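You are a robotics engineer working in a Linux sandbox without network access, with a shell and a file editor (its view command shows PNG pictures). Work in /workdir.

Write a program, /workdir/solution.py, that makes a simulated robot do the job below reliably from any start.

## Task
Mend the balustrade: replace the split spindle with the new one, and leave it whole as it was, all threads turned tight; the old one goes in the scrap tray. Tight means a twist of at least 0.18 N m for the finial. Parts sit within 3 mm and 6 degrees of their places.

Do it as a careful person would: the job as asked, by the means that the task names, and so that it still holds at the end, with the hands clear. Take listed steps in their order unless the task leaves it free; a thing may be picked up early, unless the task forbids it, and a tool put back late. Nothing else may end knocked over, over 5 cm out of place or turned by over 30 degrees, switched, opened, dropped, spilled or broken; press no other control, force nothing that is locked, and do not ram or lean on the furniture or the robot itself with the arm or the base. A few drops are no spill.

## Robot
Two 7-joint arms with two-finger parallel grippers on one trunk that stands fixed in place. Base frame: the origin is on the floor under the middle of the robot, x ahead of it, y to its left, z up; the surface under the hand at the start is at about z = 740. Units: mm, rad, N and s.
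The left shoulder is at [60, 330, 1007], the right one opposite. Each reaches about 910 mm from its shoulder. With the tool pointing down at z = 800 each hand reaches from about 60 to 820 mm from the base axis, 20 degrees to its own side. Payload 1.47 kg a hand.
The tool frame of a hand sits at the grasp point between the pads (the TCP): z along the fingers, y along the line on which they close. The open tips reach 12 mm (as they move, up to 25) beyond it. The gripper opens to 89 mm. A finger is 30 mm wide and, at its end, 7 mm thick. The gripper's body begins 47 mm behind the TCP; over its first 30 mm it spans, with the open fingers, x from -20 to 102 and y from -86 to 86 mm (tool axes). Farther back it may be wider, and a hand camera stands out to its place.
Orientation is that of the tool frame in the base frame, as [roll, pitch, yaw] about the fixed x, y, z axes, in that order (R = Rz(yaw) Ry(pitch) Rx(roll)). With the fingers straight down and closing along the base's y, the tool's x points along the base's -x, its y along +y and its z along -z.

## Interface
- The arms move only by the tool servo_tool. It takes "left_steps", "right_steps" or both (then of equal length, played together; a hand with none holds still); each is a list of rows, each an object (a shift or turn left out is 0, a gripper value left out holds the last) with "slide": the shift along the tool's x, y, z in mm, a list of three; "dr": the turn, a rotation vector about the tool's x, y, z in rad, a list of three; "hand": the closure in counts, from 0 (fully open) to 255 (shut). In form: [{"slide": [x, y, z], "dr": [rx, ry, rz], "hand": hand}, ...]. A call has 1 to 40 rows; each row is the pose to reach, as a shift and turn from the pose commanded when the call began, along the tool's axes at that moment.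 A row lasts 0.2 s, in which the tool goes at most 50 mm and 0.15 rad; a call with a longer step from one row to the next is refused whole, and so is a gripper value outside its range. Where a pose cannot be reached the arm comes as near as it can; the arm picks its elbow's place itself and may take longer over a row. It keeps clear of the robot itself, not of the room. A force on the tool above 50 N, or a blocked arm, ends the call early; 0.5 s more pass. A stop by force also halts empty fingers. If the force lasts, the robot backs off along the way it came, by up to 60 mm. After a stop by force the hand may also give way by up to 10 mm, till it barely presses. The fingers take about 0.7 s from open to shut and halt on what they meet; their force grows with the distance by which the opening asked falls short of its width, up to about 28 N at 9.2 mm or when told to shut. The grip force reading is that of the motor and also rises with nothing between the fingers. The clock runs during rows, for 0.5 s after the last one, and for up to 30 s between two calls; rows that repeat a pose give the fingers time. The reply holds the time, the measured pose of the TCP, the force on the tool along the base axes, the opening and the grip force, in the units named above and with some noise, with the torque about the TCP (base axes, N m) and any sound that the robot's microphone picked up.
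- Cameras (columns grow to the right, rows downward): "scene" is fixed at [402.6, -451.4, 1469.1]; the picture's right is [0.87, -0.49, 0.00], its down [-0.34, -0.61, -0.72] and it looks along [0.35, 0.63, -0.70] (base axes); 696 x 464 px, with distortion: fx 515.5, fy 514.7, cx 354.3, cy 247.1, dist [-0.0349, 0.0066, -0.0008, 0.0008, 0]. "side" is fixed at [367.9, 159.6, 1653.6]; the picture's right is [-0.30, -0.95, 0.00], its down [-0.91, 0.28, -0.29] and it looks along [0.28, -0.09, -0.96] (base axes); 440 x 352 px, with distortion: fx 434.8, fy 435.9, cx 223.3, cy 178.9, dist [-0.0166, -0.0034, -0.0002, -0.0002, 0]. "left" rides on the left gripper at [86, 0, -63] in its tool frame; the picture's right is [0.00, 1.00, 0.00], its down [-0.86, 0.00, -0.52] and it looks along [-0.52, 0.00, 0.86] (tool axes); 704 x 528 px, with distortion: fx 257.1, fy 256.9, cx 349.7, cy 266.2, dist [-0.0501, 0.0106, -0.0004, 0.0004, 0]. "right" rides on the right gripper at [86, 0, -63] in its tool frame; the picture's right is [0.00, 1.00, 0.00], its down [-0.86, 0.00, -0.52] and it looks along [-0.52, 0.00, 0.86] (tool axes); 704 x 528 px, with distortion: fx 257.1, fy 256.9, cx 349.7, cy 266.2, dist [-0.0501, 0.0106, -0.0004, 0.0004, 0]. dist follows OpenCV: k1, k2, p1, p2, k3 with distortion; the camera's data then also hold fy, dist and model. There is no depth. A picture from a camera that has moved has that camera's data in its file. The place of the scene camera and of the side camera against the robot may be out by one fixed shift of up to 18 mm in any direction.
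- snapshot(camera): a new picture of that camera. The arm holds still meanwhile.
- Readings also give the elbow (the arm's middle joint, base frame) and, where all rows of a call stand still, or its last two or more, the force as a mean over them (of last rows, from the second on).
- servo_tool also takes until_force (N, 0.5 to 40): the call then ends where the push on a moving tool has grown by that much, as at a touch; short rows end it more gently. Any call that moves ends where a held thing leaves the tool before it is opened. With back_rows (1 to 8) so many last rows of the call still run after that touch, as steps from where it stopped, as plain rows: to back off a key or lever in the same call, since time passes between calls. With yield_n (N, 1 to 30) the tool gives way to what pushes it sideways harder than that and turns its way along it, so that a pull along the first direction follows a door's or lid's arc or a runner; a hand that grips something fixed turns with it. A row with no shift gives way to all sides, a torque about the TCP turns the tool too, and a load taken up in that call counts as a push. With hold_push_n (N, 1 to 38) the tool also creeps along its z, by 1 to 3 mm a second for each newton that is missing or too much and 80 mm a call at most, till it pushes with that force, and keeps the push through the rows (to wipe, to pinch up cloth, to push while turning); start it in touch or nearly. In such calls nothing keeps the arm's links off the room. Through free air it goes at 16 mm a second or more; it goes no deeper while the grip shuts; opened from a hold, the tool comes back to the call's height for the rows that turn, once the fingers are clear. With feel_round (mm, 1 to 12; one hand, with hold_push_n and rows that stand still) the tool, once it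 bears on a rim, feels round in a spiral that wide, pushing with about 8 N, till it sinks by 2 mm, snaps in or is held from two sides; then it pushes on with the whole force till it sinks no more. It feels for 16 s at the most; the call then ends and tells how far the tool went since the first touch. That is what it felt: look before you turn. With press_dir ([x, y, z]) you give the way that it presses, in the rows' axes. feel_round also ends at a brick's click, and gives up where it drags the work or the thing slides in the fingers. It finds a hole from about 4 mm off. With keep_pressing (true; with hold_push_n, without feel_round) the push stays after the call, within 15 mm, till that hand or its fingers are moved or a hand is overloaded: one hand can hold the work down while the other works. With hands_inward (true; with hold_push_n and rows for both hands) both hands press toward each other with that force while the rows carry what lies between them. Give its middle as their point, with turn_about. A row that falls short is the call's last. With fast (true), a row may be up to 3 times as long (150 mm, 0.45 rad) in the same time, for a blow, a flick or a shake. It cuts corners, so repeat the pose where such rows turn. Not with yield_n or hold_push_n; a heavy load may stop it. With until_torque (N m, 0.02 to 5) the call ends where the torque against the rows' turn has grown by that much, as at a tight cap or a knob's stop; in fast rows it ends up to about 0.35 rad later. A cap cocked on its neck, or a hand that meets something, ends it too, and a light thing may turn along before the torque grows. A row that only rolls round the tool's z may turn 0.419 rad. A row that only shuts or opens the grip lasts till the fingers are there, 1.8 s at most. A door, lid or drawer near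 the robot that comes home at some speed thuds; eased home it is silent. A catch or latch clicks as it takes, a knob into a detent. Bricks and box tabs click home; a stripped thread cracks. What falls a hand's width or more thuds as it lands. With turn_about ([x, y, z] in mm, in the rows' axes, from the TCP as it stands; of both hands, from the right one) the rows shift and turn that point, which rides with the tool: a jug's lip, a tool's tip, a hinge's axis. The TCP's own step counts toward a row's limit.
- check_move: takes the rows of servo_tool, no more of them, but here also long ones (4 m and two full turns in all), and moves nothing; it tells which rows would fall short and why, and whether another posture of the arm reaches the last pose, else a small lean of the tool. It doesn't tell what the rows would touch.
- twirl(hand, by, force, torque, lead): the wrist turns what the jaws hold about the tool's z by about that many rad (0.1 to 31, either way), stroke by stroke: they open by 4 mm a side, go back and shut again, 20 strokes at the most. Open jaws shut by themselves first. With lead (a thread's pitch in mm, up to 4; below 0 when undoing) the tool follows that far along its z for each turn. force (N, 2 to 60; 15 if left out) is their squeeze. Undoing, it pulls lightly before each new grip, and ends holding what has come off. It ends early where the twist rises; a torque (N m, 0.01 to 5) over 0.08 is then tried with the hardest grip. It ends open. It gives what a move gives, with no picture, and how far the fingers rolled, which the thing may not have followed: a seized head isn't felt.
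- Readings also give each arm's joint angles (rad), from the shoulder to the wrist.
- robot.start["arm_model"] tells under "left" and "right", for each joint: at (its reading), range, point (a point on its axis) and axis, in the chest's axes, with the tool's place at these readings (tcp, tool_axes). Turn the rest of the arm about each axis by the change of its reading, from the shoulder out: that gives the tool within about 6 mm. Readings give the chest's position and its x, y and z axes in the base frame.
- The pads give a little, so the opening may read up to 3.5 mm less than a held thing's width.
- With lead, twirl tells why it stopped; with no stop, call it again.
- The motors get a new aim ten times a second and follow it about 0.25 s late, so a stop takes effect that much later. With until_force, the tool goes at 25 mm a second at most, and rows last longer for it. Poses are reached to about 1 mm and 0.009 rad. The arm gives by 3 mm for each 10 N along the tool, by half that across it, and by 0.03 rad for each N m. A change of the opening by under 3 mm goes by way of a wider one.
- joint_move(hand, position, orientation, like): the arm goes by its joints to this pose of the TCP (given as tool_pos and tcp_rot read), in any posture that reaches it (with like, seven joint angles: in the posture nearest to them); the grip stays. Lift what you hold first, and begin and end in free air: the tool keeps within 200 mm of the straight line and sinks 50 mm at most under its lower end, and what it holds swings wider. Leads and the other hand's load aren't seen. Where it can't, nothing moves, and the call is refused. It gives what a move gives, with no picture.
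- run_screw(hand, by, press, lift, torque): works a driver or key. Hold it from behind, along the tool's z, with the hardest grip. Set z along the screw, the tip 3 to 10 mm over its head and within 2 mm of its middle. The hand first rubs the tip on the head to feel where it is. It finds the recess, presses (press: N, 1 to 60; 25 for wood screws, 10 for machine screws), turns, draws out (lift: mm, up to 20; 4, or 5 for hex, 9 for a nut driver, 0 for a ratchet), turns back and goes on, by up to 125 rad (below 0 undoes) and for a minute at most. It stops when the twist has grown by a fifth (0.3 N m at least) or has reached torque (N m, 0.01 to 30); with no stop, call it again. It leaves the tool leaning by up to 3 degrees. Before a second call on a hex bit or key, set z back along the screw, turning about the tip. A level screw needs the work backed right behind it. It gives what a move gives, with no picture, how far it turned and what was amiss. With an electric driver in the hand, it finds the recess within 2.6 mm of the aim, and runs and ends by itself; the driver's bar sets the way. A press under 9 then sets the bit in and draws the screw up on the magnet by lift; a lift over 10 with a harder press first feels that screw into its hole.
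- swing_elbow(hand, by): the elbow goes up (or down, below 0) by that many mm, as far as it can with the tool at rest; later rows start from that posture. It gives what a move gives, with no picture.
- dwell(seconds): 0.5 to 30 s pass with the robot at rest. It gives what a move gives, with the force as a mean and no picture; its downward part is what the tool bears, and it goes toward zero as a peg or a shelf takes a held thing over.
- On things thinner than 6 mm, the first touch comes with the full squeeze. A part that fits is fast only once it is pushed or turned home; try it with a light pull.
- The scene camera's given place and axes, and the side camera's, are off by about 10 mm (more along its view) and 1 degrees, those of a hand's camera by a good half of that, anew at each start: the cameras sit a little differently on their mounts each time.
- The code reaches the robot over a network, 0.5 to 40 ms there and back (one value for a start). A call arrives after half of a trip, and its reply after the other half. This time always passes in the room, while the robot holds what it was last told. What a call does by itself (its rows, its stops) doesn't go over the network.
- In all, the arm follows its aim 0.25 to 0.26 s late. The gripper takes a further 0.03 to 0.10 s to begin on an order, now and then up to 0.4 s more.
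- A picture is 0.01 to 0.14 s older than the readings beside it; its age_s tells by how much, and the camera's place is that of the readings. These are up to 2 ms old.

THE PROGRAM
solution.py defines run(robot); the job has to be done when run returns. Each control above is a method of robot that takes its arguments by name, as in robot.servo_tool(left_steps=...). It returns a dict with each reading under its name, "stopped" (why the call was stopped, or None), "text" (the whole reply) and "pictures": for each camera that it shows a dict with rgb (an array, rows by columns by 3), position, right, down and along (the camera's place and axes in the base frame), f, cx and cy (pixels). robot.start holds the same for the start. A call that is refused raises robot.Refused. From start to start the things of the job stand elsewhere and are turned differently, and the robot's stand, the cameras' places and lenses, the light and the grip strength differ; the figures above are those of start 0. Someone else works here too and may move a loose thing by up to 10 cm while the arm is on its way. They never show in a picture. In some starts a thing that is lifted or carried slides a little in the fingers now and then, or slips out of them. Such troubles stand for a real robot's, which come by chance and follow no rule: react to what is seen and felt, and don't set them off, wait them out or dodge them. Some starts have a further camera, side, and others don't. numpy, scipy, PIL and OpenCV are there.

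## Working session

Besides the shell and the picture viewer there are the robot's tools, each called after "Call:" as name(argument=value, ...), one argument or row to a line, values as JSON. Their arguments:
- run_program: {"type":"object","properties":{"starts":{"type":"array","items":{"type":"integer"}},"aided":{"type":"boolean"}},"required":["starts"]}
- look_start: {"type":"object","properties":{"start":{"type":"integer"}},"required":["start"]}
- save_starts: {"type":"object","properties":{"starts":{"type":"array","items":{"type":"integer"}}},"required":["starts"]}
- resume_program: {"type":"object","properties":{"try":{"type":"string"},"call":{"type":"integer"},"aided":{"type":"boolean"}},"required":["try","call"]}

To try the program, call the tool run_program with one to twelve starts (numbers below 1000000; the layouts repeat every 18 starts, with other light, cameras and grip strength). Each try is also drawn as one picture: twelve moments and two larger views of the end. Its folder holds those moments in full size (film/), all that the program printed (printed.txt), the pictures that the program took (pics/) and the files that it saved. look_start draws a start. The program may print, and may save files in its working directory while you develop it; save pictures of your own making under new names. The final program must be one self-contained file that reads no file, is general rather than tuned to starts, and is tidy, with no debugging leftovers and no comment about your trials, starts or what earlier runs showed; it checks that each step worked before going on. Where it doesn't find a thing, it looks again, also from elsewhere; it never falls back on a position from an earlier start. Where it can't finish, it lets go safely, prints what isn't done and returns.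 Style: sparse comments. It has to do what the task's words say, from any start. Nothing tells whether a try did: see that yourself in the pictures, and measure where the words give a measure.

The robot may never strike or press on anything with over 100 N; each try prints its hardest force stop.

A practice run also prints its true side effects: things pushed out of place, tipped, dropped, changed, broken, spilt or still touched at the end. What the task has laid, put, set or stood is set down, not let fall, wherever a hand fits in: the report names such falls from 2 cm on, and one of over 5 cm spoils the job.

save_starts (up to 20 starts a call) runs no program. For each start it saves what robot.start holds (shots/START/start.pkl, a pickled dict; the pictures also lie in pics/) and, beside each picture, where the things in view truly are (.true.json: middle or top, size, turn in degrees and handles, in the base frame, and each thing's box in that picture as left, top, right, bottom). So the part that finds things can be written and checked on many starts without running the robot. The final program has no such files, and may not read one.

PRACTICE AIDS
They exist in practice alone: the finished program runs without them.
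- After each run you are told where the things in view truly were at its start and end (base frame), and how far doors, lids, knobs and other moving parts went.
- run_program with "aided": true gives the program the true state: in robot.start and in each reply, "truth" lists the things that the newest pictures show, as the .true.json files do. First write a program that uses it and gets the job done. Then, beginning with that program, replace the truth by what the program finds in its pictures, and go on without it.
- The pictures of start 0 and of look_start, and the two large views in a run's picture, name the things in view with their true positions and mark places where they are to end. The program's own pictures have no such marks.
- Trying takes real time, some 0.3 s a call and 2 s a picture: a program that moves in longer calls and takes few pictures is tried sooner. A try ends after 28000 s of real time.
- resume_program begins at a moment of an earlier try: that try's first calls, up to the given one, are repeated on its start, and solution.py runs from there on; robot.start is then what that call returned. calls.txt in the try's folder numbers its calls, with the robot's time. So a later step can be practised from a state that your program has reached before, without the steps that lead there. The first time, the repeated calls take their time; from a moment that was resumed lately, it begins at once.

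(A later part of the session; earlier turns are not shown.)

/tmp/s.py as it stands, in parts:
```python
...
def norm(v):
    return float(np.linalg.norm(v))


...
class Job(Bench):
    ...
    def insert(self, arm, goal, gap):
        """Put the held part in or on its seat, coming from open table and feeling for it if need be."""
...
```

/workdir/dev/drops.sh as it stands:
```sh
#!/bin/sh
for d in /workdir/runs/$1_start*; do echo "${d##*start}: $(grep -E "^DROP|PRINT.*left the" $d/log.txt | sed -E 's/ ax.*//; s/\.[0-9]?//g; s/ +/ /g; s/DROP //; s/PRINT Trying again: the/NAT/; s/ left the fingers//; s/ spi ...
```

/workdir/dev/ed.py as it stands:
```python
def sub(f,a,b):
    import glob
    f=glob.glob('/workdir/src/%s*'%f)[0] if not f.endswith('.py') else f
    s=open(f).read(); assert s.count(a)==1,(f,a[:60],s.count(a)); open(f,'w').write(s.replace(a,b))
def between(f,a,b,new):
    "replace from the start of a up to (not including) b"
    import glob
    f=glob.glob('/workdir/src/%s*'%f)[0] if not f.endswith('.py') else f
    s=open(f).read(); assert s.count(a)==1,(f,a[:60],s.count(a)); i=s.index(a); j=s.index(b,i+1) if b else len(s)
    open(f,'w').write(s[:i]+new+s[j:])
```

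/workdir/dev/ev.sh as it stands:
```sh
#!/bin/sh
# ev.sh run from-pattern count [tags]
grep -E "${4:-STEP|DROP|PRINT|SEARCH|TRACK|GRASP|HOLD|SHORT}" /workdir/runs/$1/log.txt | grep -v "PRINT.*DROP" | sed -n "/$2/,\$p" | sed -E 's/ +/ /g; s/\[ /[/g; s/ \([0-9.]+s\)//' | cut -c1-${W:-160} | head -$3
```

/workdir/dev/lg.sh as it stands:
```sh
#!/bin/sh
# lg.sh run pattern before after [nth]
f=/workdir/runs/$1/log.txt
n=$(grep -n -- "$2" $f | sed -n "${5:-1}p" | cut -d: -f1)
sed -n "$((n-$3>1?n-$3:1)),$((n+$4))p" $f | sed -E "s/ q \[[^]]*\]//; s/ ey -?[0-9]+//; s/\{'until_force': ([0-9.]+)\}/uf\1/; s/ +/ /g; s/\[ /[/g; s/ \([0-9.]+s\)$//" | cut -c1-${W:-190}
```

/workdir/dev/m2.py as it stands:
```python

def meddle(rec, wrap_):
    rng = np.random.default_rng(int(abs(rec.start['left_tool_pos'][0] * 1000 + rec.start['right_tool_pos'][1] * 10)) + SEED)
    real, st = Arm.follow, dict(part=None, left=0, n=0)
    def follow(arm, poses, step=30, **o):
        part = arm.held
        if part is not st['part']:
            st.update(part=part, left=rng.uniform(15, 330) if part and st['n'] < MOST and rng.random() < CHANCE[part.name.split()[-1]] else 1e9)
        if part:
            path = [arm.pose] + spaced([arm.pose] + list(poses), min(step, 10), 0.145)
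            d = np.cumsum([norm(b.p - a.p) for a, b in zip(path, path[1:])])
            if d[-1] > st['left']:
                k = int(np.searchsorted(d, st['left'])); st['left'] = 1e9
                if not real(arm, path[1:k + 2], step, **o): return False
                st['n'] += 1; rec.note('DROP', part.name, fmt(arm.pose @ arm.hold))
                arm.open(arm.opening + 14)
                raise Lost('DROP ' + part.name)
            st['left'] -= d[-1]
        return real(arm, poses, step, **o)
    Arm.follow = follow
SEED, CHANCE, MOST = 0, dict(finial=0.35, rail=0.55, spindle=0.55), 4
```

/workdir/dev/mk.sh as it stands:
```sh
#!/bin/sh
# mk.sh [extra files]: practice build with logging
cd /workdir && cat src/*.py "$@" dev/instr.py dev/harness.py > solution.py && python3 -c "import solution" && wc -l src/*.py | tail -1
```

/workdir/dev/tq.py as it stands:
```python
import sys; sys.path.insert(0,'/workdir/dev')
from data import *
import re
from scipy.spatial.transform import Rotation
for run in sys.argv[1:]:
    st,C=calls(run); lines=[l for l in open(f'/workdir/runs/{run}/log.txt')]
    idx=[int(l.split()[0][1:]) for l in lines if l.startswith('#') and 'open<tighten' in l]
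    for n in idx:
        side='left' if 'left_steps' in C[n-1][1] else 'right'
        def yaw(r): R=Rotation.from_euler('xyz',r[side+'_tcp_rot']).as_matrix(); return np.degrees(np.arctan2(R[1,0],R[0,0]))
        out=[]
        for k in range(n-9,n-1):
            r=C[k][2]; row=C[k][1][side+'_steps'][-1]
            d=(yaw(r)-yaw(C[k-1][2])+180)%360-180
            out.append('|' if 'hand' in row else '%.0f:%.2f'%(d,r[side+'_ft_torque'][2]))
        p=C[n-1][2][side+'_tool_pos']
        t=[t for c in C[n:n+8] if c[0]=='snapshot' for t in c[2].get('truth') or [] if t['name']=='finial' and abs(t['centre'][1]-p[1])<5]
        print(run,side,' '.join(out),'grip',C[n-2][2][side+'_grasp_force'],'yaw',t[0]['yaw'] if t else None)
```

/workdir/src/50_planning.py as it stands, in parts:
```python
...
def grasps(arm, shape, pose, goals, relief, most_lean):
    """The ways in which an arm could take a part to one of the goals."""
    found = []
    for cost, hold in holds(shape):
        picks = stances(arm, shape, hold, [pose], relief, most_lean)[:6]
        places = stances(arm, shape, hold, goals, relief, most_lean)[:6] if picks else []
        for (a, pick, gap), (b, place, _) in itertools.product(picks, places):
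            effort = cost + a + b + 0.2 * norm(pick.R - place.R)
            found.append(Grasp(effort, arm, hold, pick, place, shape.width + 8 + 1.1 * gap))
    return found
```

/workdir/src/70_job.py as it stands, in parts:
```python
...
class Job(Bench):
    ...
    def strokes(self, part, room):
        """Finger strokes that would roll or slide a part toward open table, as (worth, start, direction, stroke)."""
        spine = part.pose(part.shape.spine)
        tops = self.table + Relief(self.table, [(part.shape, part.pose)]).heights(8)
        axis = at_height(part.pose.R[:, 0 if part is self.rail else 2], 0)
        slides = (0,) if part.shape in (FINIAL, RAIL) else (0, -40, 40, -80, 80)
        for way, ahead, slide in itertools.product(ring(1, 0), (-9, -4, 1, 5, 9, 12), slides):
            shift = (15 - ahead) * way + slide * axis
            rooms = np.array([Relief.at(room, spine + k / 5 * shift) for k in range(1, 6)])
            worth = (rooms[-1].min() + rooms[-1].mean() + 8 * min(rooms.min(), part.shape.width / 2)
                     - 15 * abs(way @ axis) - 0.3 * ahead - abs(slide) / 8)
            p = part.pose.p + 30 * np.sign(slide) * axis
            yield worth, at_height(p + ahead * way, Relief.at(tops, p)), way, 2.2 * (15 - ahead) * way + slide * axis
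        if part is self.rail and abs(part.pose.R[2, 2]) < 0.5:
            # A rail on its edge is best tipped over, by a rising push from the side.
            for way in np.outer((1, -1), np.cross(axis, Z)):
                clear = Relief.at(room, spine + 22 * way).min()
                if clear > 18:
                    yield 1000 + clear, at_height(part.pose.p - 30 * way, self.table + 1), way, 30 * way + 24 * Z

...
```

```bash
cd /workdir && W=150 sh dev/lg.sh 028_start130 "STEP drag" 0 16; grep -c "STEP drag" runs/028_start130/log.txt; python3 dev/res.py 025_start102 "spare.pose = bad" && sh dev/mk.sh /tmp/hook.py
```

```text
STEP drag rail
#27 640s r follow<travel<withdraw<engage [475.6 -232.3 999.3] f [-1.5 0. 0. ] tz -0.01 w 37.2 
#28 642s r follow<travel<withdraw<engage [400.5 -260.2 1037.8] f [0.5 0. 0.3] tz 0.02 w 37.2 
#29 642s r repose<unwind<withdraw<engage [400.3 -259.8 1040.2] f [0.7 0. 0. ] tz 0.03 w 37.2 
#30 check_move l reaches<drag<park<replace every row is in reach
#31 644s l open<drag<park<replace [400.2 260. 1040. ] f [-0.3 0.7 0.5] tz -0.01 w 2.5 
#32 645s l follow<travel<hover<drag [405.4 253. 1036. ] f [0.4 0.4 1.2] tz 0.02 w 2.5 
#33 650s l follow<travel<hover<drag [488.9 137.7 814.6] f [0.4 0.2 0. ] tz 0.0 w 2.5 
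#34 651s l follow<settle<hover<drag [488.1 138.4 814.6] f [0.3 0. -0.4] tz 0.01 w 2.5 
#35 654s l follow<drag<park<replace uf4 [488.2 138.8 772.5] f [0.2 0.8 0. ] tz -0.01 w 2.5 
#36 656s l follow<rise<drag<park uf2 [488.2 139.2 764.6] f [-0.6 0.4 0.6] tz 0.01 w 2.5 stopped in row 8 (left hand): the force on the tool changed by
#37 658s l follow<drag<park<replace uf8 [518.6 139.5 789.1] f [0.3 0.8 -0.8] tz -0.02 w 2.5 
#38 659s l follow<rise<drag<park [517. 140.1 828.6] f [0.8 -0.7 0.5] tz -0.01 w 2.5 
STEP find rail
#39 snapshot l look<look<find<round_up 
SEARCH rail 0.00 None [68, 66]
#40 665s l follow<travel<find<round_up [518.7 140.8 950. ] f [-0.1 -0.2 -0.5] tz 0.03 w 2.5 
2
 1683 total
```

Call:
resume_program(
  try="025_start102",
  call=406,
  aided=true,
)

```text
start 102: the program ran to its end; ended at 1437 s after 459 calls; force stops 0; side effects: none; picture: runs/029_start102/film.png
truly, at the start (base frame, mm): spindle middle [610.0, 200.0, 805.0], turned -90.0 degrees; spindle middle [610.0, 145.0, 805.0], turned -90.0 degrees; spindle middle [610.0, 90.0, 805.0], turned -90.0 degrees; spindle middle [570.0, -172.0, 793.0], turned -90.0 degrees; spindle middle [610.0, -20.0, 805.0], turned -90.0 degrees; top rail middle [610.0, 90.0, 848.0], turned -90.0 degrees; finial middle [610.0, 255.0, 875.0], turned -90.0 degrees; finial middle [610.0, -75.0, 875.0], turned -90.0 degrees; split spindle middle [610.0, 35.0, 805.0], turned -90.0 degrees; scrap tray top [763.0, -85.0, 744.0], turned -91.0 degrees; copper cup pull middle [630.0, -290.0, 752.0], turned 0.0 degrees; copper cup pull middle [630.0, -365.0, 752.0], turned 0.0 degrees; scrap tray middle [763.0, -85.0, 751.0], turned -91.0 degrees
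truly, at the end (base frame, mm): spindle middle [610.0, 200.0, 805.0], turned -90.0 degrees; spindle middle [610.0, 145.0, 805.0], turned -90.0 degrees; spindle middle [610.0, 90.0, 805.0], turned -90.0 degrees; spindle middle [611.0, 35.0, 805.0], turned -99.0 degrees; spindle middle [610.0, -20.0, 805.0], turned -90.0 degrees; top rail middle [611.0, 90.0, 848.0], turned -90.0 degrees; finial middle [610.0, -75.0, 875.0], turned -105.0 degrees; finial middle [610.0, 255.0, 875.0], turned -143.0 degrees; split spindle middle [762.0, -85.0, 753.0], turned 118.0 degrees; scrap tray top [763.0, -85.0, 744.0], turned -91.0 degrees; copper cup pull middle [630.0, -290.0, 752.0], turned 0.0 degrees; copper cup pull middle [630.0, -365.0, 752.0], turned 0.0 degrees
978s the rail left the fingers.
1022s the rail left the fingers.
1437s Done
```

```bash
cd /workdir && W=150 sh dev/ev.sh 028_start130 "STEP drag" 22 "STEP drag|SEARCH rail|GRASP [lr]|SHORT|PRINT"; echo; W=150 sh dev/ev.sh 029_start102 "STEP drag" 30 "STEP drag|SEARCH rail 1|GRASP [lr]|SHORT|PRINT"; grep -h "drag<park.*until_force': 8\|drag<park.*hold_push" -B1 runs/02[89]*/log.txt | cut -c1-130
```

```text
STEP drag rail
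SEARCH rail 0.00 None [68, 66]
SEARCH rail 1.81 [549.6 139.4 746.5] ax[0 0 100] yaw 90 [91, 89] ERR [0.6 0.4 0.5] true yaw -90.0 tilt 180
STEP drag rail
SEARCH rail 0.00 [511.1 139.1 746.5] ax[0 0 100] yaw 88 [97, 76] ERR [0.1 0.1 0.5] true yaw -92.0 tilt 180
SEARCH rail 1.91 [511.2 138.6 746.5] ax[0 0 100] yaw 88 [99, 97] ERR [0.2 -0.4 0.5] true yaw -92.0 tilt 180
GRASP left hold [0. 0. 20.8] pick [511.2 138.6 767.3] ax[0 0 -100] yaw -92 tw 1.9 place [610. 140. 869.3] ax[0 0 -100] yaw -90 tw 1.9 open 49
SHORT 0.4
GRASP left hold [0. 0. 10.8] pick [410.3 0.7 770.8] ax[0 0 -100] yaw -30 tw 3.4 place [610. 305. 891.8] ax[0 0 -100] yaw -30 tw 2.7 open 68
SHORT -0.7
GRASP right hold [0. 0. 10.8] pick [378.9 -100.6 770.8] ax[0 0 -100] yaw 30 tw 3.2 place [610. -25. 891.8] ax[0 0 -100] yaw 30 tw 3.1 open 68
SHORT 1.2
PRINT Done: the balustrade is whole, both finials are tight and the split spindle is in the tray.

STEP drag rail
SEARCH rail 1.83 [460.1 86.1 754. ] ax[100 -6 0] yaw 86 [93, 91] ERR [0.1 0.1 0. ] true yaw -94.0 tilt 90
GRASP right hold [-7. 0. 16.8] pick [490.3 -128.9 768.2] ax[9 84 -53] yaw 84 tw 1.7 place [394.7 109.6 771.7] ax[-52 2 -85] yaw -2 tw 3.9 open 42
SEARCH rail 1.45 [460.3 85.6 756. ] ax[100 -6 -2] yaw 86 [99, 98] ERR [0.3 -0.4 2. ] true yaw -94.0 tilt 90
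SEARCH rail 1.67 [460.6 86. 753.9] ax[100 -6 1] yaw 86 [84, 84] ERR [0.6 0. -0.1] true yaw -94.0 tilt 90
GRASP right hold [-7. 0. 16.8] pick [490.2 -128.4 768.8] ax[8 82 -56] yaw 84 tw 1.7 place [389.3 100.1 773.1] ax[-30 32 -90] yaw -47 tw 4.7 open 42
SHORT 1.3
STEP drag rail
SEARCH rail 1.80 [474.4 85.6 754. ] ax[100 -7 0] yaw 86 [93, 92] ERR [0.4 -0.4 0. ] true yaw -94.0 tilt 90
STEP drag rail
SEARCH rail 1.82 [505.2 83.5 746.5] ax[0 0 100] yaw 86 [93, 93] ERR [0.2 -0.5 0.5] true yaw -94.0 tilt 0
GRASP left hold [0. 0. 20.8] pick [505.2 83.5 767.3] ax[0 0 -100] yaw -94 tw 2.0 place [610. 90. 869.3] ax[0 0 -100] yaw -90 tw 2.0 open 49
PRINT Trying again: the rail left the fingers.
SEARCH rail 1.67 [504.6 83.6 746.5] ax[0 0 100] yaw 86 [83, 82] ERR [0.6 0.6 0.5] true yaw -94.0 tilt 0
GRASP right hold [0. 0. 20.8] pick [504.6 83.6 767.3] ax[0 0 -100] yaw 86 tw 2.4 place [610. 90. 869.3] ax[0 0 -100] yaw 90 tw 2.2 open 49
PRINT Trying again: the rail left the fingers.
SEARCH rail 1.67 [504.5 82.7 746.5] ax[0 0 100] yaw 86 [89, 81] ERR [0.5 -0.3 0.5] true yaw -94.0 tilt 0
GRASP left hold [0. 0. 20.8] pick [504.5 82.7 767.3] ax[0 0 -100] yaw -94 tw 2.0 place [610. 90. 869.3] ax[0 0 -100] yaw -90 tw 2.0 open 49
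PRINT Trying again: the rail left the fingers.
SEARCH rail 1.71 [506.1 82.4 746.5] ax[0 0 100] yaw 86 [89, 84] ERR [0.1 0.4 0.5] true yaw -94.0 tilt 0
GRASP left hold [28. 0. 20.8] pick [508.3 110.3 767.3] ax[0 0 -100] yaw -94 tw 1.9 place [610. 118. 869.3] ax[0 0 -100] yaw -90 tw 1.9 open 49
SHORT 0.2
GRASP left hold [0. 0. 10.8] pick [381. 109. 770.8] ax[0 0 -100] yaw -17 tw 3.5 place [610. 255. 891.8] ax[0 0 -100] yaw -15 tw 3.0 open 68
SHORT 0.5
GRASP right hold [0. 0. 10.8] pick [379.7 19.8 770.8] ax[0 0 -100] yaw 30 tw 3.4 place [610. -75. 891.8] ax[0 0 -100] yaw 30 tw 3.1 open 68
SHORT 0.3
PRINT Done: the balustrade is whole, both finials are tight and the split spindle is in the tray.
#36 656s l follow<rise<drag<park {'until_force': 2} [488.2 139.2 764.6] f [-0.6  0.4  0.6] tz 0.01 w 2.5 q [ 0.2 -0.1  0.5 -2.6] e
#37 658s l follow<drag<park<replace {'until_force': 8} [518.6 139.5 789.1] f [ 0.3  0.8 -0.8] tz -0.02 w 2.5 q [ 0.2 -0.1  0.7 -2.
--
#47 677s l follow<rise<drag<park {'until_force': 2} [558.6 139.2 777.4] f [-0.2  0.8 -0.1] tz -0.01 w 2.0 q [ 0.3 -0.2  0.7 -2.6] 
#48 680s l follow<drag<park<replace {'hold_push_n': 3} [506.5 138.3 777.5] f [2.  0.4 2.6] tz 0.01 w 1.2 q [ 0.3 -0.2  0.6 -2.6] e
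--
#70 798s l follow<rise<drag<park {'until_force': 2} [502.3  83.6 764.6] f [ 0.2 -0.2  0.3] tz 0.0 w 2.4 q [ 0.3 -0.2  0.6 -2.5] ey
#71 800s l follow<drag<park<replace {'until_force': 8} [473.3  85.5 789.1] f [0.3 0.4 0.1] tz 0.0 w 1.0 q [ 0.3 -0.2  0.6 -2.5] ey
--
#127 922s l follow<rise<drag<park {'until_force': 2} [430.4  87.8 764.7] f [-0.4  0.6  0.4] tz -0.01 w 1.0 q [ 0.2 -0.1  0.5 -2.5]
#128 925s l follow<drag<park<replace {'until_force': 8} [460.5  86.5 788.2] f [-0.6 -1.2  0. ] tz 0.0 w 1.0 q [ 0.2 -0.1  0.6 -2.6
--
#137 944s l follow<rise<drag<park {'until_force': 2} [445.   87.1 764.6] f [-0.7  0.7 -0.4] tz 0.01 w 1.0 q [ 0.2 -0.2  0.5 -2.5] 
#138 947s l follow<drag<park<replace {'until_force': 8} [474.6  85.5 789.2] f [-0.3 -0.5 -0.7] tz 0.02 w 1.0 q [ 0.3 -0.1  0.6 -2.
```

```bash
cd /workdir && for n in 1 2 3; do W=230 sh dev/lg.sh 029_start102 "PRINT.*left the fingers" 3 0 $n; done; grep -h -B1 "PRINT.*left the fingers" runs/0{18,19,20,21,22,23,24,25}*/log.txt | grep -v "^--" | paste - - | sed -E 's/^#[0-9]+ ([0-9]+s) (.) ([a-z_<]+).* w ([0-9.]+) q.*again: the (.*) left.*/\5 \3 w\4/' | sort | uniq -c
```

```text
#155 975s l follow<settle<fetch<replace [505.2 83.1 767.5] f [0.4 -0.4 0.8] tz 0.0 w 49.0 
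#156 976s l shut<grip<fetch<replace [505.1 83.4 767.3] f [0.3 -0.3 1.4] tz 0.12 w 27.8 
#157 978s l follow<rise<fetch<replace uf12 [504.6 83.5 791.4] f [0.2 -1.4 -0.2] tz 0.0 w 0.1 stopped in row 9 (left hand): the held thing left the tool; the commanded pose is now the measured one
PRINT Trying again: the rail left the fingers.
#186 1019s r follow<settle<fetch<replace [504.4 83.6 767.6] f [-0.3 0.2 -0.5] tz 0.01 w 49.2 
#187 1020s r shut<grip<fetch<replace [504.4 83.7 767.6] f [0.3 0.5 0. ] tz 0.03 w 27.9 
#188 1022s r follow<rise<fetch<replace uf12 [504.8 83.3 785.9] f [-0.2 -0.5 0.9] tz -0.01 w 0.4 stopped in row 8 (right hand): the held thing left the tool; the commanded pose is now the measured one
PRINT Trying again: the rail left the fingers.
#225 1075s l shut<grip<fetch<replace [504.3 82.4 768.2] f [-0.1 0.5 -1. ] tz -0.03 w 27.9 
#226 1077s l follow<rise<fetch<replace uf12 [504.6 82.5 795. ] f [0.5 -0.2 0.2] tz -0.01 w 27.9 
#227 1078s l follow<travel<insert<replace [507.8 82.8 846.3] f [0.8 1. 1.6] tz 0.02 w 0.0 stopped in row 4 (left hand): the held thing left the tool; the commanded pose is now the measured one
PRINT Trying again: the rail left the fingers.
      1 finial follow<follow<lower<set_down w0.1
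      2 finial follow<follow<travel<set_down w0.0
      1 finial follow<travel<insert<replace w0.0
      1 finial follow<travel<set_down<unscrew w0.0
      1 finial follow<travel<set_down<unscrew w0.2
      1 new spindle follow<follow<lower<feel_hold w0.0
      2 new spindle follow<follow<travel<insert w0.0
      1 new spindle follow<follow<travel<insert w0.1
      1 new spindle follow<follow<travel<set_down w0.1
      1 new spindle follow<travel<insert<put_back w0.0
      2 rail follow<follow<rise<fetch w0.0
      1 rail follow<follow<rise<fetch w0.3
      1 rail follow<follow<travel<insert w0.0
      1 rail follow<follow<travel<set_down w0.0
      1 rail follow<follow<travel<set_down w0.2
      1 rail follow<travel<insert<replace w0.1
      1 rail follow<travel<set_down<park w0.0
      1 rail follow<travel<set_down<shift w0.4
      1 split spindle follow<travel<scrap<attempt w0.1grep: runs/022*/log.txt: No such file or directory
```

```bash
cd /workdir && python3 - <<'E'
import sys; sys.path.insert(0,'dev')
from ed import *
sub('70','30 * way + 24 * Z','36 * way + 28 * Z')
E
cat src/*.py > /tmp/s.py; python3 dev/unused.py; awk 'length>120' /tmp/s.py; cp /tmp/s.py dev/keep/run030_clean.py; sh dev/mk.sh
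```

```text
unused ['__matmul__', 'run', '__init__', '__call__']
undefined {'reason', 'refusal', 'trouble'}
 1683 total
```

Call:
run_program(
  starts=[140,141,142,143,144,145,146,147,148,149,153,155],
  aided=true,
)

```text
start 140: the program ran to its end; ended at 782 s after 487 calls; force stops 0; side effects: none; picture: runs/030_start140/film.png
truly, at the start (base frame, mm): spindle middle [610.0, 200.0, 805.0], turned -90.0 degrees; spindle middle [610.0, 145.0, 805.0], turned -90.0 degrees; spindle middle [610.0, 90.0, 805.0], turned -90.0 degrees; spindle middle [570.0, -172.0, 793.0], turned -90.0 degrees; spindle middle [610.0, -20.0, 805.0], turned -90.0 degrees; top rail middle [610.0, 90.0, 848.0], turned -90.0 degrees; finial middle [610.0, 255.0, 875.0], turned -90.0 degrees; finial middle [610.0, -75.0, 875.0], turned -90.0 degrees; split spindle middle [610.0, 35.0, 805.0], turned -90.0 degrees; scrap tray top [407.0, 58.0, 744.0], turned 14.0 degrees; scrap tray middle [407.0, 58.0, 751.0], turned 14.0 degrees; copper cup pull middle [630.0, -365.0, 752.0], turned 0.0 degrees
truly, at the end (base frame, mm): spindle middle [610.0, 200.0, 805.0], turned -90.0 degrees; spindle middle [610.0, 145.0, 805.0], turned -90.0 degrees; spindle middle [610.0, 90.0, 805.0], turned -90.0 degrees; spindle middle [610.0, 35.0, 805.0], turned -90.0 degrees; spindle middle [610.0, -20.0, 805.0], turned -90.0 degrees; top rail middle [611.0, 91.0, 848.0], turned -90.0 degrees; finial middle [610.0, 255.0, 875.0], turned -96.0 degrees; finial middle [610.0, -75.0, 875.0], turned -161.0 degrees; split spindle middle [409.0, 57.0, 753.0], turned -137.0 degrees; scrap tray top [407.0, 58.0, 744.0], turned 14.0 degrees; scrap tray middle [407.0,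 58.0, 751.0], turned 14.0 degrees; copper cup pull middle [630.0, -290.0, 752.0], turned 0.0 degrees; copper cup pull middle [630.0, -365.0, 752.0], turned 0.0 degrees; leaflet middle [793.0, 226.0, 873.0], turned -104.0 degrees
782s Done

start 141: the program ran to its end; ended at 760 s after 468 calls; force stops 0; side effects: none; picture: runs/030_start141/film.png
truly, at the start (base frame, mm): spindle middle [610.0, 200.0, 805.0], turned -90.0 degrees; spindle middle [610.0, 145.0, 805.0], turned -90.0 degrees; spindle middle [610.0, 90.0, 805.0], turned -90.0 degrees; spindle middle [570.0, -172.0, 793.0], turned -90.0 degrees; spindle middle [610.0, -20.0, 805.0], turned -90.0 degrees; top rail middle [610.0, 90.0, 848.0], turned -90.0 degrees; finial middle [610.0, 255.0, 875.0], turned -90.0 degrees; finial middle [610.0, -75.0, 875.0], turned -90.0 degrees; split spindle middle [610.0, 35.0, 805.0], turned -90.0 degrees; scrap tray top [686.0, -148.0, 744.0], turned -59.0 degrees
truly, at the end (base frame, mm): spindle middle [610.0, 200.0, 805.0], turned -90.0 degrees; spindle middle [610.0, 145.0, 805.0], turned -90.0 degrees; spindle middle [610.0, 90.0, 805.0], turned -90.0 degrees; spindle middle [610.0, 35.0, 805.0], turned -90.0 degrees; spindle middle [610.0, -20.0, 805.0], turned -90.0 degrees; top rail middle [610.0, 89.0, 848.0], turned -90.0 degrees; finial middle [610.0, 255.0, 875.0], turned -96.0 degrees; finial middle [610.0, -75.0, 875.0], turned 170.0 degrees; split spindle middle [682.0, -147.0, 753.0], turned 135.0 degrees; scrap tray top [686.0, -148.0, 744.0], turned -59.0 degrees; copper cup pull middle [630.0, -290.0, 752.0], turned 0.0 degrees; copper cup pull middle [630.0, -365.0, 752.0], turned 0.0 degrees; scrap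 tray middle [686.0, -148.0, 751.0], turned -59.0 degrees
760s Done

start 142: the program ran to its end; ended at 743 s after 443 calls; force stops 0; side effects: none; picture: runs/030_start142/film.png
truly, at the start (base frame, mm): spindle middle [610.0, 200.0, 805.0], turned -90.0 degrees; spindle middle [610.0, 145.0, 805.0], turned -90.0 degrees; spindle middle [610.0, 90.0, 805.0], turned -90.0 degrees; spindle middle [570.0, -172.0, 793.0], turned -90.0 degrees; spindle middle [610.0, -20.0, 805.0], turned -90.0 degrees; top rail middle [610.0, 90.0, 848.0], turned -90.0 degrees; finial middle [610.0, 255.0, 875.0], turned -90.0 degrees; finial middle [610.0, -75.0, 875.0], turned -90.0 degrees; split spindle middle [610.0, 35.0, 805.0], turned -90.0 degrees; scrap tray top [677.0, -153.0, 744.0], turned -75.0 degrees; copper cup pull middle [630.0, -290.0, 752.0], turned 0.0 degrees; scrap tray middle [677.0, -153.0, 751.0], turned -75.0 degrees; copper cup pull middle [630.0, -365.0, 752.0], turned 0.0 degrees
truly, at the end (base frame, mm): spindle middle [610.0, 200.0, 805.0], turned -90.0 degrees; spindle middle [610.0, 145.0, 805.0], turned -90.0 degrees; spindle middle [610.0, 90.0, 805.0], turned -90.0 degrees; spindle middle [610.0, 35.0, 805.0], turned -90.0 degrees; spindle middle [610.0, -20.0, 805.0], turned -90.0 degrees; top rail middle [610.0, 91.0, 848.0], turned -90.0 degrees; finial middle [610.0, 255.0, 875.0], turned -102.0 degrees; finial middle [610.0, -75.0, 875.0], turned -89.0 degrees; split spindle middle [677.0, -155.0, 753.0], turned 134.0 degrees; scrap tray top [677.0, -153.0, 744.0], turned -75.0 degrees; copper cup pull middle [630.0, -290.0, 752.0], turned 0.0 degrees; copper cup pull middle [630.0, -365.0, 752.0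], turned 0.0 degrees; scrap tray middle [677.0, -153.0, 751.0], turned -75.0 degrees
743s Done

start 143: the program ran to its end; ended at 759 s after 451 calls; force stops 0; side effects: none; picture: runs/030_start143/film.png
truly, at the start (base frame, mm): spindle middle [610.0, 250.0, 805.0], turned -90.0 degrees; spindle middle [610.0, 195.0, 805.0], turned -90.0 degrees; spindle middle [610.0, 140.0, 805.0], turned -90.0 degrees; spindle middle [570.0, -122.0, 793.0], turned -90.0 degrees; spindle middle [610.0, 30.0, 805.0], turned -90.0 degrees; top rail middle [610.0, 140.0, 848.0], turned -90.0 degrees; finial middle [610.0, 305.0, 875.0], turned -90.0 degrees; finial middle [610.0, -25.0, 875.0], turned -90.0 degrees; split spindle middle [610.0, 85.0, 805.0], turned -90.0 degrees; scrap tray top [801.0, -107.0, 744.0], turned -77.0 degrees
truly, at the end (base frame, mm): spindle middle [610.0, 250.0, 805.0], turned -90.0 degrees; spindle middle [610.0, 195.0, 805.0], turned -90.0 degrees; spindle middle [610.0, 140.0, 805.0], turned -90.0 degrees; spindle middle [610.0, 85.0, 805.0], turned -90.0 degrees; spindle middle [610.0, 30.0, 805.0], turned -90.0 degrees; top rail middle [610.0, 140.0, 848.0], turned -90.0 degrees; finial middle [610.0, 305.0, 875.0], turned -99.0 degrees; finial middle [610.0, -25.0, 875.0], turned -81.0 degrees; split spindle middle [798.0, -106.0, 753.0], turned 115.0 degrees; scrap tray top [801.0, -107.0, 744.0], turned -77.0 degrees; copper cup pull middle [630.0, -240.0, 752.0], turned 0.0 degrees; copper cup pull middle [630.0, -315.0, 752.0], turned 0.0 degrees
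759s Done

start 144: the program ran to its end; ended at 753 s after 467 calls; force stops 0; side effects: none; picture: runs/030_start144/film.png
truly, at the start (base frame, mm): spindle middle [610.0, 200.0, 805.0], turned -90.0 degrees; spindle middle [610.0, 145.0, 805.0], turned -90.0 degrees; spindle middle [610.0, 90.0, 805.0], turned -90.0 degrees; spindle middle [570.0, -172.0, 793.0], turned -90.0 degrees; spindle middle [610.0, -20.0, 805.0], turned -90.0 degrees; top rail middle [610.0, 90.0, 848.0], turned -90.0 degrees; finial middle [610.0, 255.0, 875.0], turned -90.0 degrees; finial middle [610.0, -75.0, 875.0], turned -90.0 degrees; split spindle middle [610.0, 35.0, 805.0], turned -90.0 degrees; scrap tray top [698.0, 80.0, 744.0], turned 4.0 degrees
truly, at the end (base frame, mm): spindle middle [610.0, 200.0, 805.0], turned -90.0 degrees; spindle middle [610.0, 145.0, 805.0], turned -90.0 degrees; spindle middle [610.0, 90.0, 805.0], turned -90.0 degrees; spindle middle [610.0, 36.0, 805.0], turned -91.0 degrees; spindle middle [610.0, -20.0, 805.0], turned -90.0 degrees; top rail middle [610.0, 90.0, 848.0], turned -90.0 degrees; finial middle [610.0, 255.0, 875.0], turned -96.0 degrees; finial middle [610.0, -75.0, 875.0], turned -86.0 degrees; split spindle middle [699.0, 78.0, 753.0], turned 171.0 degrees; scrap tray top [698.0, 80.0, 744.0], turned 4.0 degrees; copper cup pull middle [630.0, -290.0, 752.0], turned 0.0 degrees; copper cup pull middle [630.0, -365.0, 752.0], turned 0.0 degrees
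753s Done

start 145: the program ran to its end; ended at 784 s after 472 calls; force stops 0; side effects: none; picture: runs/030_start145/film.png
truly, at the start (base frame, mm): spindle middle [660.0, 200.0, 805.0], turned -90.0 degrees; spindle middle [660.0, 145.0, 805.0], turned -90.0 degrees; spindle middle [660.0, 90.0, 805.0], turned -90.0 degrees; spindle middle [620.0, -172.0, 793.0], turned -90.0 degrees; spindle middle [660.0, -20.0, 805.0], turned -90.0 degrees; top rail middle [660.0, 90.0, 848.0], turned -90.0 degrees; finial middle [660.0, 255.0, 875.0], turned -90.0 degrees; finial middle [660.0, -75.0, 875.0], turned -90.0 degrees; split spindle middle [660.0, 35.0, 805.0], turned -90.0 degrees; scrap tray top [828.0, -165.0, 744.0], turned -153.0 degrees
truly, at the end (base frame, mm): spindle middle [660.0, 200.0, 805.0], turned -90.0 degrees; spindle middle [660.0, 145.0, 805.0], turned -90.0 degrees; spindle middle [660.0, 90.0, 805.0], turned -90.0 degrees; spindle middle [659.0, 35.0, 805.0], turned -75.0 degrees; spindle middle [660.0, -20.0, 805.0], turned -90.0 degrees; top rail middle [660.0, 90.0, 848.0], turned -90.0 degrees; finial middle [660.0, 255.0, 875.0], turned -97.0 degrees; finial middle [660.0, -75.0, 875.0], turned -84.0 degrees; split spindle middle [825.0, -160.0, 753.0], turned 56.0 degrees; scrap tray top [828.0, -165.0, 744.0], turned -153.0 degrees; copper cup pull middle [680.0, -290.0, 752.0], turned 0.0 degrees; copper cup pull middle [680.0, -365.0, 752.0], turned 0.0 degrees
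784s Done

start 146: the program ran to its end; ended at 774 s after 466 calls; force stops 0; side effects: none; picture: runs/030_start146/film.png
truly, at the start (base frame, mm): spindle middle [610.0, 200.0, 805.0], turned -90.0 degrees; spindle middle [610.0, 145.0, 805.0], turned -90.0 degrees; spindle middle [610.0, 90.0, 805.0], turned -90.0 degrees; spindle middle [570.0, -172.0, 793.0], turned -90.0 degrees; spindle middle [610.0, -20.0, 805.0], turned -90.0 degrees; top rail middle [610.0, 90.0, 848.0], turned -90.0 degrees; finial middle [610.0, 255.0, 875.0], turned -90.0 degrees; finial middle [610.0, -75.0, 875.0], turned -90.0 degrees; split spindle middle [610.0, 35.0, 805.0], turned -90.0 degrees; scrap tray top [734.0, -170.0, 744.0], turned 86.0 degrees; copper cup pull middle [630.0, -290.0, 752.0], turned 0.0 degrees; scrap tray middle [734.0, -170.0, 751.0], turned 86.0 degrees; copper cup pull middle [630.0, -365.0, 752.0], turned 0.0 degrees
truly, at the end (base frame, mm): spindle middle [610.0, 200.0, 805.0], turned -90.0 degrees; spindle middle [610.0, 145.0, 805.0], turned -90.0 degrees; spindle middle [610.0, 90.0, 805.0], turned -90.0 degrees; spindle middle [610.0, 36.0, 805.0], turned -90.0 degrees; spindle middle [610.0, -20.0, 805.0], turned -90.0 degrees; top rail middle [610.0, 90.0, 848.0], turned -90.0 degrees; finial middle [610.0, 255.0, 875.0], turned -86.0 degrees; finial middle [610.0, -75.0, 875.0], turned -81.0 degrees; split spindle middle [728.0, -163.0, 753.0], turned 113.0 degrees; scrap tray top [734.0, -170.0, 744.0], turned 86.0 degrees; copper cup pull middle [630.0, -290.0, 752.0], turned 0.0 degrees; copper cup pull middle [630.0, -365.0, 752.0], turned 0.0 degrees
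474s the finial left the fingers.
774s Done

start 147: the program ran to its end; ended at 789 s after 481 calls; force stops 0; side effects: none; picture: runs/030_start147/film.png
truly, at the start (base frame, mm): spindle middle [660.0, 300.0, 805.0], turned -90.0 degrees; spindle middle [660.0, 245.0, 805.0], turned -90.0 degrees; spindle middle [660.0, 190.0, 805.0], turned -90.0 degrees; spindle middle [620.0, -72.0, 793.0], turned -90.0 degrees; spindle middle [660.0, 80.0, 805.0], turned -90.0 degrees; top rail middle [660.0, 190.0, 848.0], turned -90.0 degrees; finial middle [660.0, 355.0, 875.0], turned -90.0 degrees; finial middle [660.0, 25.0, 875.0], turned -90.0 degrees; split spindle middle [660.0, 135.0, 805.0], turned -90.0 degrees; scrap tray top [790.0, -69.0, 744.0], turned -30.0 degrees
truly, at the end (base frame, mm): spindle middle [660.0, 300.0, 805.0], turned -90.0 degrees; spindle middle [660.0, 245.0, 805.0], turned -90.0 degrees; spindle middle [660.0, 190.0, 805.0], turned -90.0 degrees; spindle middle [660.0, 135.0, 805.0], turned -90.0 degrees; spindle middle [660.0, 80.0, 805.0], turned -90.0 degrees; top rail middle [660.0, 190.0, 848.0], turned -90.0 degrees; finial middle [660.0, 355.0, 875.0], turned -87.0 degrees; finial middle [660.0, 25.0, 875.0], turned -93.0 degrees; split spindle middle [788.0, -70.0, 753.0], turned 122.0 degrees; scrap tray top [790.0, -69.0, 744.0], turned -30.0 degrees; copper cup pull middle [680.0, -265.0, 752.0], turned 0.0 degrees; copper cup pull middle [680.0, -190.0, 752.0], turned 0.0 degrees
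789s Done

start 148: the program ran to its end; ended at 786 s after 478 calls; force stops 0; side effects: none; picture: runs/030_start148/film.png
truly, at the start (base frame, mm): spindle middle [610.0, 250.0, 805.0], turned -90.0 degrees; spindle middle [610.0, 195.0, 805.0], turned -90.0 degrees; spindle middle [610.0, 140.0, 805.0], turned -90.0 degrees; spindle middle [570.0, -122.0, 793.0], turned -90.0 degrees; spindle middle [610.0, 30.0, 805.0], turned -90.0 degrees; top rail middle [610.0, 140.0, 848.0], turned -90.0 degrees; finial middle [610.0, 305.0, 875.0], turned -90.0 degrees; finial middle [610.0, -25.0, 875.0], turned -90.0 degrees; split spindle middle [610.0, 85.0, 805.0], turned -90.0 degrees; scrap tray top [733.0, -138.0, 744.0], turned -91.0 degrees
truly, at the end (base frame, mm): spindle middle [610.0, 250.0, 805.0], turned -90.0 degrees; spindle middle [610.0, 195.0, 805.0], turned -90.0 degrees; spindle middle [610.0, 140.0, 805.0], turned -90.0 degrees; spindle middle [610.0, 85.0, 805.0], turned -90.0 degrees; spindle middle [610.0, 30.0, 805.0], turned -90.0 degrees; top rail middle [610.0, 139.0, 848.0], turned -90.0 degrees; finial middle [610.0, 305.0, 875.0], turned -102.0 degrees; finial middle [610.0, -25.0, 875.0], turned -74.0 degrees; split spindle middle [730.0, -137.0, 753.0], turned 118.0 degrees; scrap tray top [733.0, -138.0, 744.0], turned -91.0 degrees; copper cup pull middle [630.0, -240.0, 752.0], turned 0.0 degrees; copper cup pull middle [630.0, -315.0, 752.0], turned 0.0 degrees
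786s Done

start 149: the program ran to its end; ended at 856 s after 533 calls; force stops 0; side effects: none; picture: runs/030_start149/film.png
truly, at the start (base frame, mm): spindle middle [610.0, 200.0, 805.0], turned -90.0 degrees; spindle middle [610.0, 145.0, 805.0], turned -90.0 degrees; spindle middle [610.0, 90.0, 805.0], turned -90.0 degrees; spindle middle [570.0, -172.0, 793.0], turned -90.0 degrees; spindle middle [610.0, -20.0, 805.0], turned -90.0 degrees; top rail middle [610.0, 90.0, 848.0], turned -90.0 degrees; finial middle [610.0, 255.0, 875.0], turned -90.0 degrees; finial middle [610.0, -75.0, 875.0], turned -90.0 degrees; split spindle middle [610.0, 35.0, 805.0], turned -90.0 degrees; scrap tray top [676.0, -176.0, 744.0], turned -89.0 degrees
truly, at the end (base frame, mm): spindle middle [610.0, 200.0, 805.0], turned -90.0 degrees; spindle middle [610.0, 145.0, 805.0], turned -90.0 degrees; spindle middle [610.0, 90.0, 805.0], turned -90.0 degrees; spindle middle [610.0, 35.0, 805.0], turned -90.0 degrees; spindle middle [610.0, -20.0, 805.0], turned -90.0 degrees; top rail middle [610.0, 89.0, 848.0], turned -90.0 degrees; finial middle [610.0, 255.0, 875.0], turned -99.0 degrees; finial middle [610.0, -75.0, 875.0], turned 159.0 degrees; split spindle middle [673.0, -171.0, 753.0], turned 106.0 degrees; scrap tray top [676.0, -176.0, 744.0], turned -89.0 degrees; copper cup pull middle [630.0, -290.0, 752.0], turned 0.0 degrees; copper cup pull middle [630.0, -365.0, 752.0], turned 0.0 degrees; scrap tray middle [676.0, -176.0, 751.0], turned -89.0 degrees
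346s the split spindle left the fingers.
856s Done

start 153: the program ran to its end; ended at 734 s after 452 calls; force stops 0; side effects: none; picture: runs/030_start153/film.png
truly, at the start (base frame, mm): spindle middle [610.0, 200.0, 805.0], turned -90.0 degrees; spindle middle [610.0, 145.0, 805.0], turned -90.0 degrees; spindle middle [610.0, 90.0, 805.0], turned -90.0 degrees; spindle middle [570.0, -172.0, 793.0], turned -90.0 degrees; spindle middle [610.0, -20.0, 805.0], turned -90.0 degrees; top rail middle [610.0, 90.0, 848.0], turned -90.0 degrees; finial middle [610.0, 255.0, 875.0], turned -90.0 degrees; finial middle [610.0, -75.0, 875.0], turned -90.0 degrees; split spindle middle [610.0, 35.0, 805.0], turned -90.0 degrees; scrap tray top [420.0, -14.0, 744.0], turned 29.0 degrees; scrap tray middle [420.0, -14.0, 751.0], turned 29.0 degrees
truly, at the end (base frame, mm): spindle middle [610.0, 200.0, 805.0], turned -90.0 degrees; spindle middle [610.0, 145.0, 805.0], turned -90.0 degrees; spindle middle [610.0, 90.0, 805.0], turned -90.0 degrees; spindle middle [610.0, 35.0, 805.0], turned -90.0 degrees; spindle middle [610.0, -20.0, 805.0], turned -90.0 degrees; top rail middle [611.0, 90.0, 848.0], turned -90.0 degrees; finial middle [610.0, 255.0, 875.0], turned -99.0 degrees; finial middle [610.0, -75.0, 875.0], turned -102.0 degrees; split spindle middle [418.0, -16.0, 753.0], turned -152.0 degrees; scrap tray top [420.0, -14.0, 744.0], turned 29.0 degrees; copper cup pull middle [630.0, -290.0, 752.0], turned 0.0 degrees; scrap tray middle [420.0, -14.0, 751.0], turned 29.0 degrees; copper cup pull middle [630.0, -365.0, 752.0], turned 0.0 degrees
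734s Done

start 155: the program ran to its end; ended at 811 s after 492 calls; force stops 0; side effects: none; picture: runs/030_start155/film.png
truly, at the start (base frame, mm): spindle middle [610.0, 200.0, 805.0], turned -90.0 degrees; spindle middle [610.0, 145.0, 805.0], turned -90.0 degrees; spindle middle [610.0, 90.0, 805.0], turned -90.0 degrees; spindle middle [570.0, -172.0, 793.0], turned -90.0 degrees; spindle middle [610.0, -20.0, 805.0], turned -90.0 degrees; top rail middle [610.0, 90.0, 848.0], turned -90.0 degrees; finial middle [610.0, 255.0, 875.0], turned -90.0 degrees; finial middle [610.0, -75.0, 875.0], turned -90.0 degrees; split spindle middle [610.0, 35.0, 805.0], turned -90.0 degrees; scrap tray top [479.0, 50.0, 744.0], turned -135.0 degrees; leaflet middle [767.0, -28.0, 873.0], turned -86.0 degrees; scrap tray middle [479.0, 50.0, 751.0], turned -135.0 degrees; copper cup pull middle [630.0, -290.0, 752.0], turned 0.0 degrees; copper cup pull middle [630.0, -365.0, 752.0], turned 0.0 degrees; unwaxed cup pull middle [780.0, -339.0, 752.0], turned -86.0 degrees
truly, at the end (base frame, mm): spindle middle [610.0, 200.0, 805.0], turned -90.0 degrees; spindle middle [610.0, 145.0, 805.0], turned -90.0 degrees; spindle middle [610.0, 90.0, 805.0], turned -90.0 degrees; spindle middle [610.0, 35.0, 805.0], turned -60.0 degrees; spindle middle [610.0, -20.0, 805.0], turned -90.0 degrees; top rail middle [610.0, 90.0, 848.0], turned -90.0 degrees; finial middle [610.0, 255.0, 875.0], turned -92.0 degrees; finial middle [610.0, -75.0, 875.0], turned -86.0 degrees; split spindle middle [478.0, 50.0, 753.0], turned -163.0 degrees; scrap tray top [479.0, 50.0, 744.0], turned -135.0 degrees; scrap tray middle [479.0, 50.0, 751.0], turned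 -135.0 degrees; copper cup pull middle [630.0, -290.0, 752.0], turned 0.0 degrees; copper cup pull middle [630.0, -365.0, 752.0], turned 0.0 degrees
811s Done
```

```bash
cd /workdir; python3 dev/tq.py $(ls runs | grep ^030) 2>&1 | cut -c1-150; sh dev/drops.sh 030 | tr '\n' '|'; echo; grep -B1 "coax" runs/030*/log.txt | sed -E 's/runs.030_start//; s/.log.txt.//; s/ tz.* ey -?[0-9]+//; s/follow<//g; s/stopped in row [0-9]+ \([a-z]+ hand\)://; s/ +/ /g' | cut -c1-135 | grep -v "^--"
```

```text
030_start140 left | -131:0.03 -1:0.00 | -3:0.20 -3:0.21 -4:0.36 -3:0.28 grip 28.2 yaw -96.0
030_start140 right -0:-0.01 | 175:-0.10 -3:0.09 -3:0.23 -3:0.20 -4:0.32 -3:0.30 grip 28.2 yaw -161.0
030_start141 left | -131:0.03 -0:0.02 | -3:0.22 -3:0.22 -3:0.31 -4:0.35 grip 28.0 yaw -96.0
030_start141 right 174:-0.11 -3:0.20 -3:0.17 -3:0.24 -3:0.26 -3:0.25 -3:0.31 -3:0.39 grip 27.8 yaw 170.0
030_start142 left | -3:0.24 -3:0.19 -3:0.28 -3:0.20 -3:0.10 -3:0.37 -4:0.33 grip 27.5 yaw -102.0
030_start142 right -141:0.02 -0:-0.02 | -3:0.20 -3:0.25 -3:0.26 -3:0.28 -3:0.35 grip 27.7 yaw -89.0
030_start143 left | -3:0.24 -3:0.26 -4:0.26 -3:0.20 -3:0.26 -3:0.33 -3:0.38 grip 28.3 yaw -99.0
030_start143 right -138:0.02 -0:0.00 1:0.01 | -3:0.12 -3:0.25 -3:0.36 -4:0.30 grip 27.7 yaw -81.0
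030_start144 left -133:0.02 -0:0.01 0:0.00 | -3:0.24 -3:0.23 -3:0.30 -4:0.31 grip 27.9 yaw -96.0
030_start144 right -3:0.28 | -141:0.02 | -3:0.17 -3:0.23 -3:0.30 -3:0.27 grip 28.1 yaw -86.0
030_start145 left 132:-0.16 | -132:-0.02 | -3:0.14 -3:0.13 -4:0.32 -3:0.29 grip 27.6 yaw -97.0
030_start145 right -3:0.18 | -140:0.01 -0:0.01 | -3:0.26 -4:0.30 -3:0.34 grip 27.7 yaw -84.0
030_start146 left -130:-0.02 -0:-0.02 0:-0.05 | -18:-0.16 -3:0.23 -3:0.35 -3:0.32 grip 27.8 yaw -86.0
030_start146 right -3:0.20 -3:0.22 | -139:0.02 | -3:0.26 -3:0.34 -4:0.29 grip 28.5 yaw -81.0
030_start147 left | -131:0.01 -0:-0.01 | -28:-0.15 -3:0.18 -3:0.28 -3:0.32 grip 27.6 yaw -87.0
030_start147 left 133:-0.16 | -134:0.01 | -3:0.20 -4:0.24 -3:0.32 -4:0.33 grip 27.7 yaw -93.0
030_start148 left | -3:0.18 -3:0.27 -3:0.24 -3:0.26 -3:0.23 -3:0.27 -4:0.32 grip 27.6 yaw -102.0
030_start148 right | 140:-0.13 | -140:0.02 | -3:0.15 -3:0.30 -3:0.32 grip 27.7 yaw -74.0
030_start149 left | -132:-0.01 | -3:0.18 -3:0.19 -3:0.26 -4:0.29 -3:0.31 grip 27.5 yaw -99.0
030_start149 right | -131:-0.01 -0:0.00 | 173:-0.21 -3:0.21 -3:0.31 -4:0.31 grip 27.7 yaw 159.0
030_start153 left | -131:-0.02 | -3:0.24 -3:0.21 -3:0.23 -4:0.29 -3:0.30 grip 28.2 yaw -99.0
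030_start153 right | -131:-0.03 -0:0.04 | -3:0.22 -3:0.14 -3:0.31 -3:0.39 grip 27.4 yaw -102.0
030_start155 left 132:-0.08 | -132:-0.01 -0:0.03 | -3:0.20 -3:0.28 -3:0.29 grip 28.2 yaw -92.0
030_start155 right | -138:-0.02 -1:0.05 | -3:0.20 -4:0.19 -3:0.27 -3:0.30 grip 28.2 yaw -86.0
140:  ey 370 0|141:  ey 372 0|142:  ey 371 0|143:  ey 375 0|144:  ey 369 0|145:  ey 363 0|146: NAT finial; ey 375 0|147:  ey 372 0|148:  ey 382 0|149: NAT split; ey 375 0|153:  ey 394 0|155:  ey 371 0|
147SHORT 5.3 (0.0s)
147#406 640s l rise<coax<insert {'until_force': 6} [657.9 25. 897.3] f [0.1 0.8 1.3] the force on the tool changed by as much as was as
147#407 657s l coax<insert<replace<attempt {'hold_push_n': 8, 'feel_round': 4} [659.4 25.7 891.9] f [ 2.6 -2. 6.5] the left tool went s
155SHORT 5.4 (0.0s)
155#226 380s r rise<coax<insert {'until_force': 6} [610.4 35.1 828. ] f [-1.1 -0.6 0.2] the force on the tool changed by as much as was
```

```bash
cd /workdir && for r in 140 141 149; do echo $r; grep -E "^(TRACK finial OK|SEARCH finial 1|HOLD finial)" runs/030_start$r/log.txt | sed -E 's/ +/ /g; s/ ax.*true/ true/; s/ tilt.*//' | uniq | cut -c1-70 | tr '\n' ';' | sed 's/ finial//g; s/true yaw/y/g'; echo; done; grep -E " ey 39[0-9]| ey 38[0-9]" runs/030_start153/log.txt | cut -c1-150 | head -4
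```

```text
140
HOLD [0.6 0.2 7.7] y -77.0;TRACK OK [469.7 231.1 760.2] y -77.0;HOLD [0.7 0.1 8.3] y -66.0;TRACK OK [469.5 -89.6 760.2] y -66.0;SEARCH 1.90 [518. -6. 760.2] y -52.0;TRACK OK [469.9 231.2 760.2] y -77.0;HOLD [ 0.4 0.2 11.2] y -78.0;TRACK OK [610.1 255.3 875.1] y -96.0;TRACK OK [517.5 -5.3 760.2] y -52.0;HOLD [ 0.7 0.1 10.3] y -142.0;TRACK OK [609.9 -74.9 874.3] y -161.0;
141
HOLD [0.5 0. 8. ] y -77.0;TRACK OK [469.8 230.5 760.3] y -77.0;HOLD [ 0.9 -0.1 8.7] y -63.0;TRACK OK [470. -50.7 760.3] y -63.0;TRACK OK [470.1 230.6 760.3] y -77.0;HOLD [ 0.9 0. 11.4] y -78.0;TRACK OK [610. 254.8 875.5] y -96.0;SEARCH 1.91 [527.3 -3. 760.3] y -65.0;TRACK OK [527.4 -3.1 760.3] y -65.0;HOLD [ 0.8 -0.1 10.6] y -170.0;TRACK OK [609.9 -75.1 874.6] y 170.0;
149
HOLD [ 0.6 -0.2 7.8] y -79.0;TRACK OK [470.7 230.5 760.3] y -78.0;HOLD [ 0.2 -0.2 8. ] y -62.0;TRACK OK [469.7 -50.8 760.3] y -62.0;SEARCH 1.84 [532.9 -64.9 760.3] y -61.0;TRACK OK [470.6 229.9 760.3] y -78.0;HOLD [ 0.4 -0.2 10.2] y -79.0;TRACK OK [609.8 255.1 876.6] y -99.0;TRACK OK [532.9 -65.3 760.3] y -61.0;HOLD [ 0.4 -0.2 11.4] y 179.0;TRACK OK [609.9 -74.8 874.9] y 159.0;
#237 393s l follow<travel<fetch<replace  [304.1 251.9 854.6] f [-0.6  0.8 -0.3] tz 0.02 w 68.3 q [-0.2 -0.1  0.8 -1. ] ey 394 
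#353 575s l follow<travel<withdraw<engage  [ 399.6  260.7 1039.8] f [ 0.4  0.4 -0.7] tz -0.06 w 43.3 q [-0.2 -0.1  1.3  0.1] ey 383 
```

```bash
cd /workdir && python3 - <<'E'
import sys; sys.path.insert(0,'dev')
from ed import *
sub('50','0.2 * norm(pick.R - place.R)','0.3 * math.sqrt(norm(pick.R - place.R))')
E
tail -2 dev/m2.py; sh dev/mk.sh dev/m2.py
```

```text
    Arm.follow = follow
SEED, CHANCE, MOST = 0, dict(finial=0.35, rail=0.55, spindle=0.55), 4
 1683 total
```

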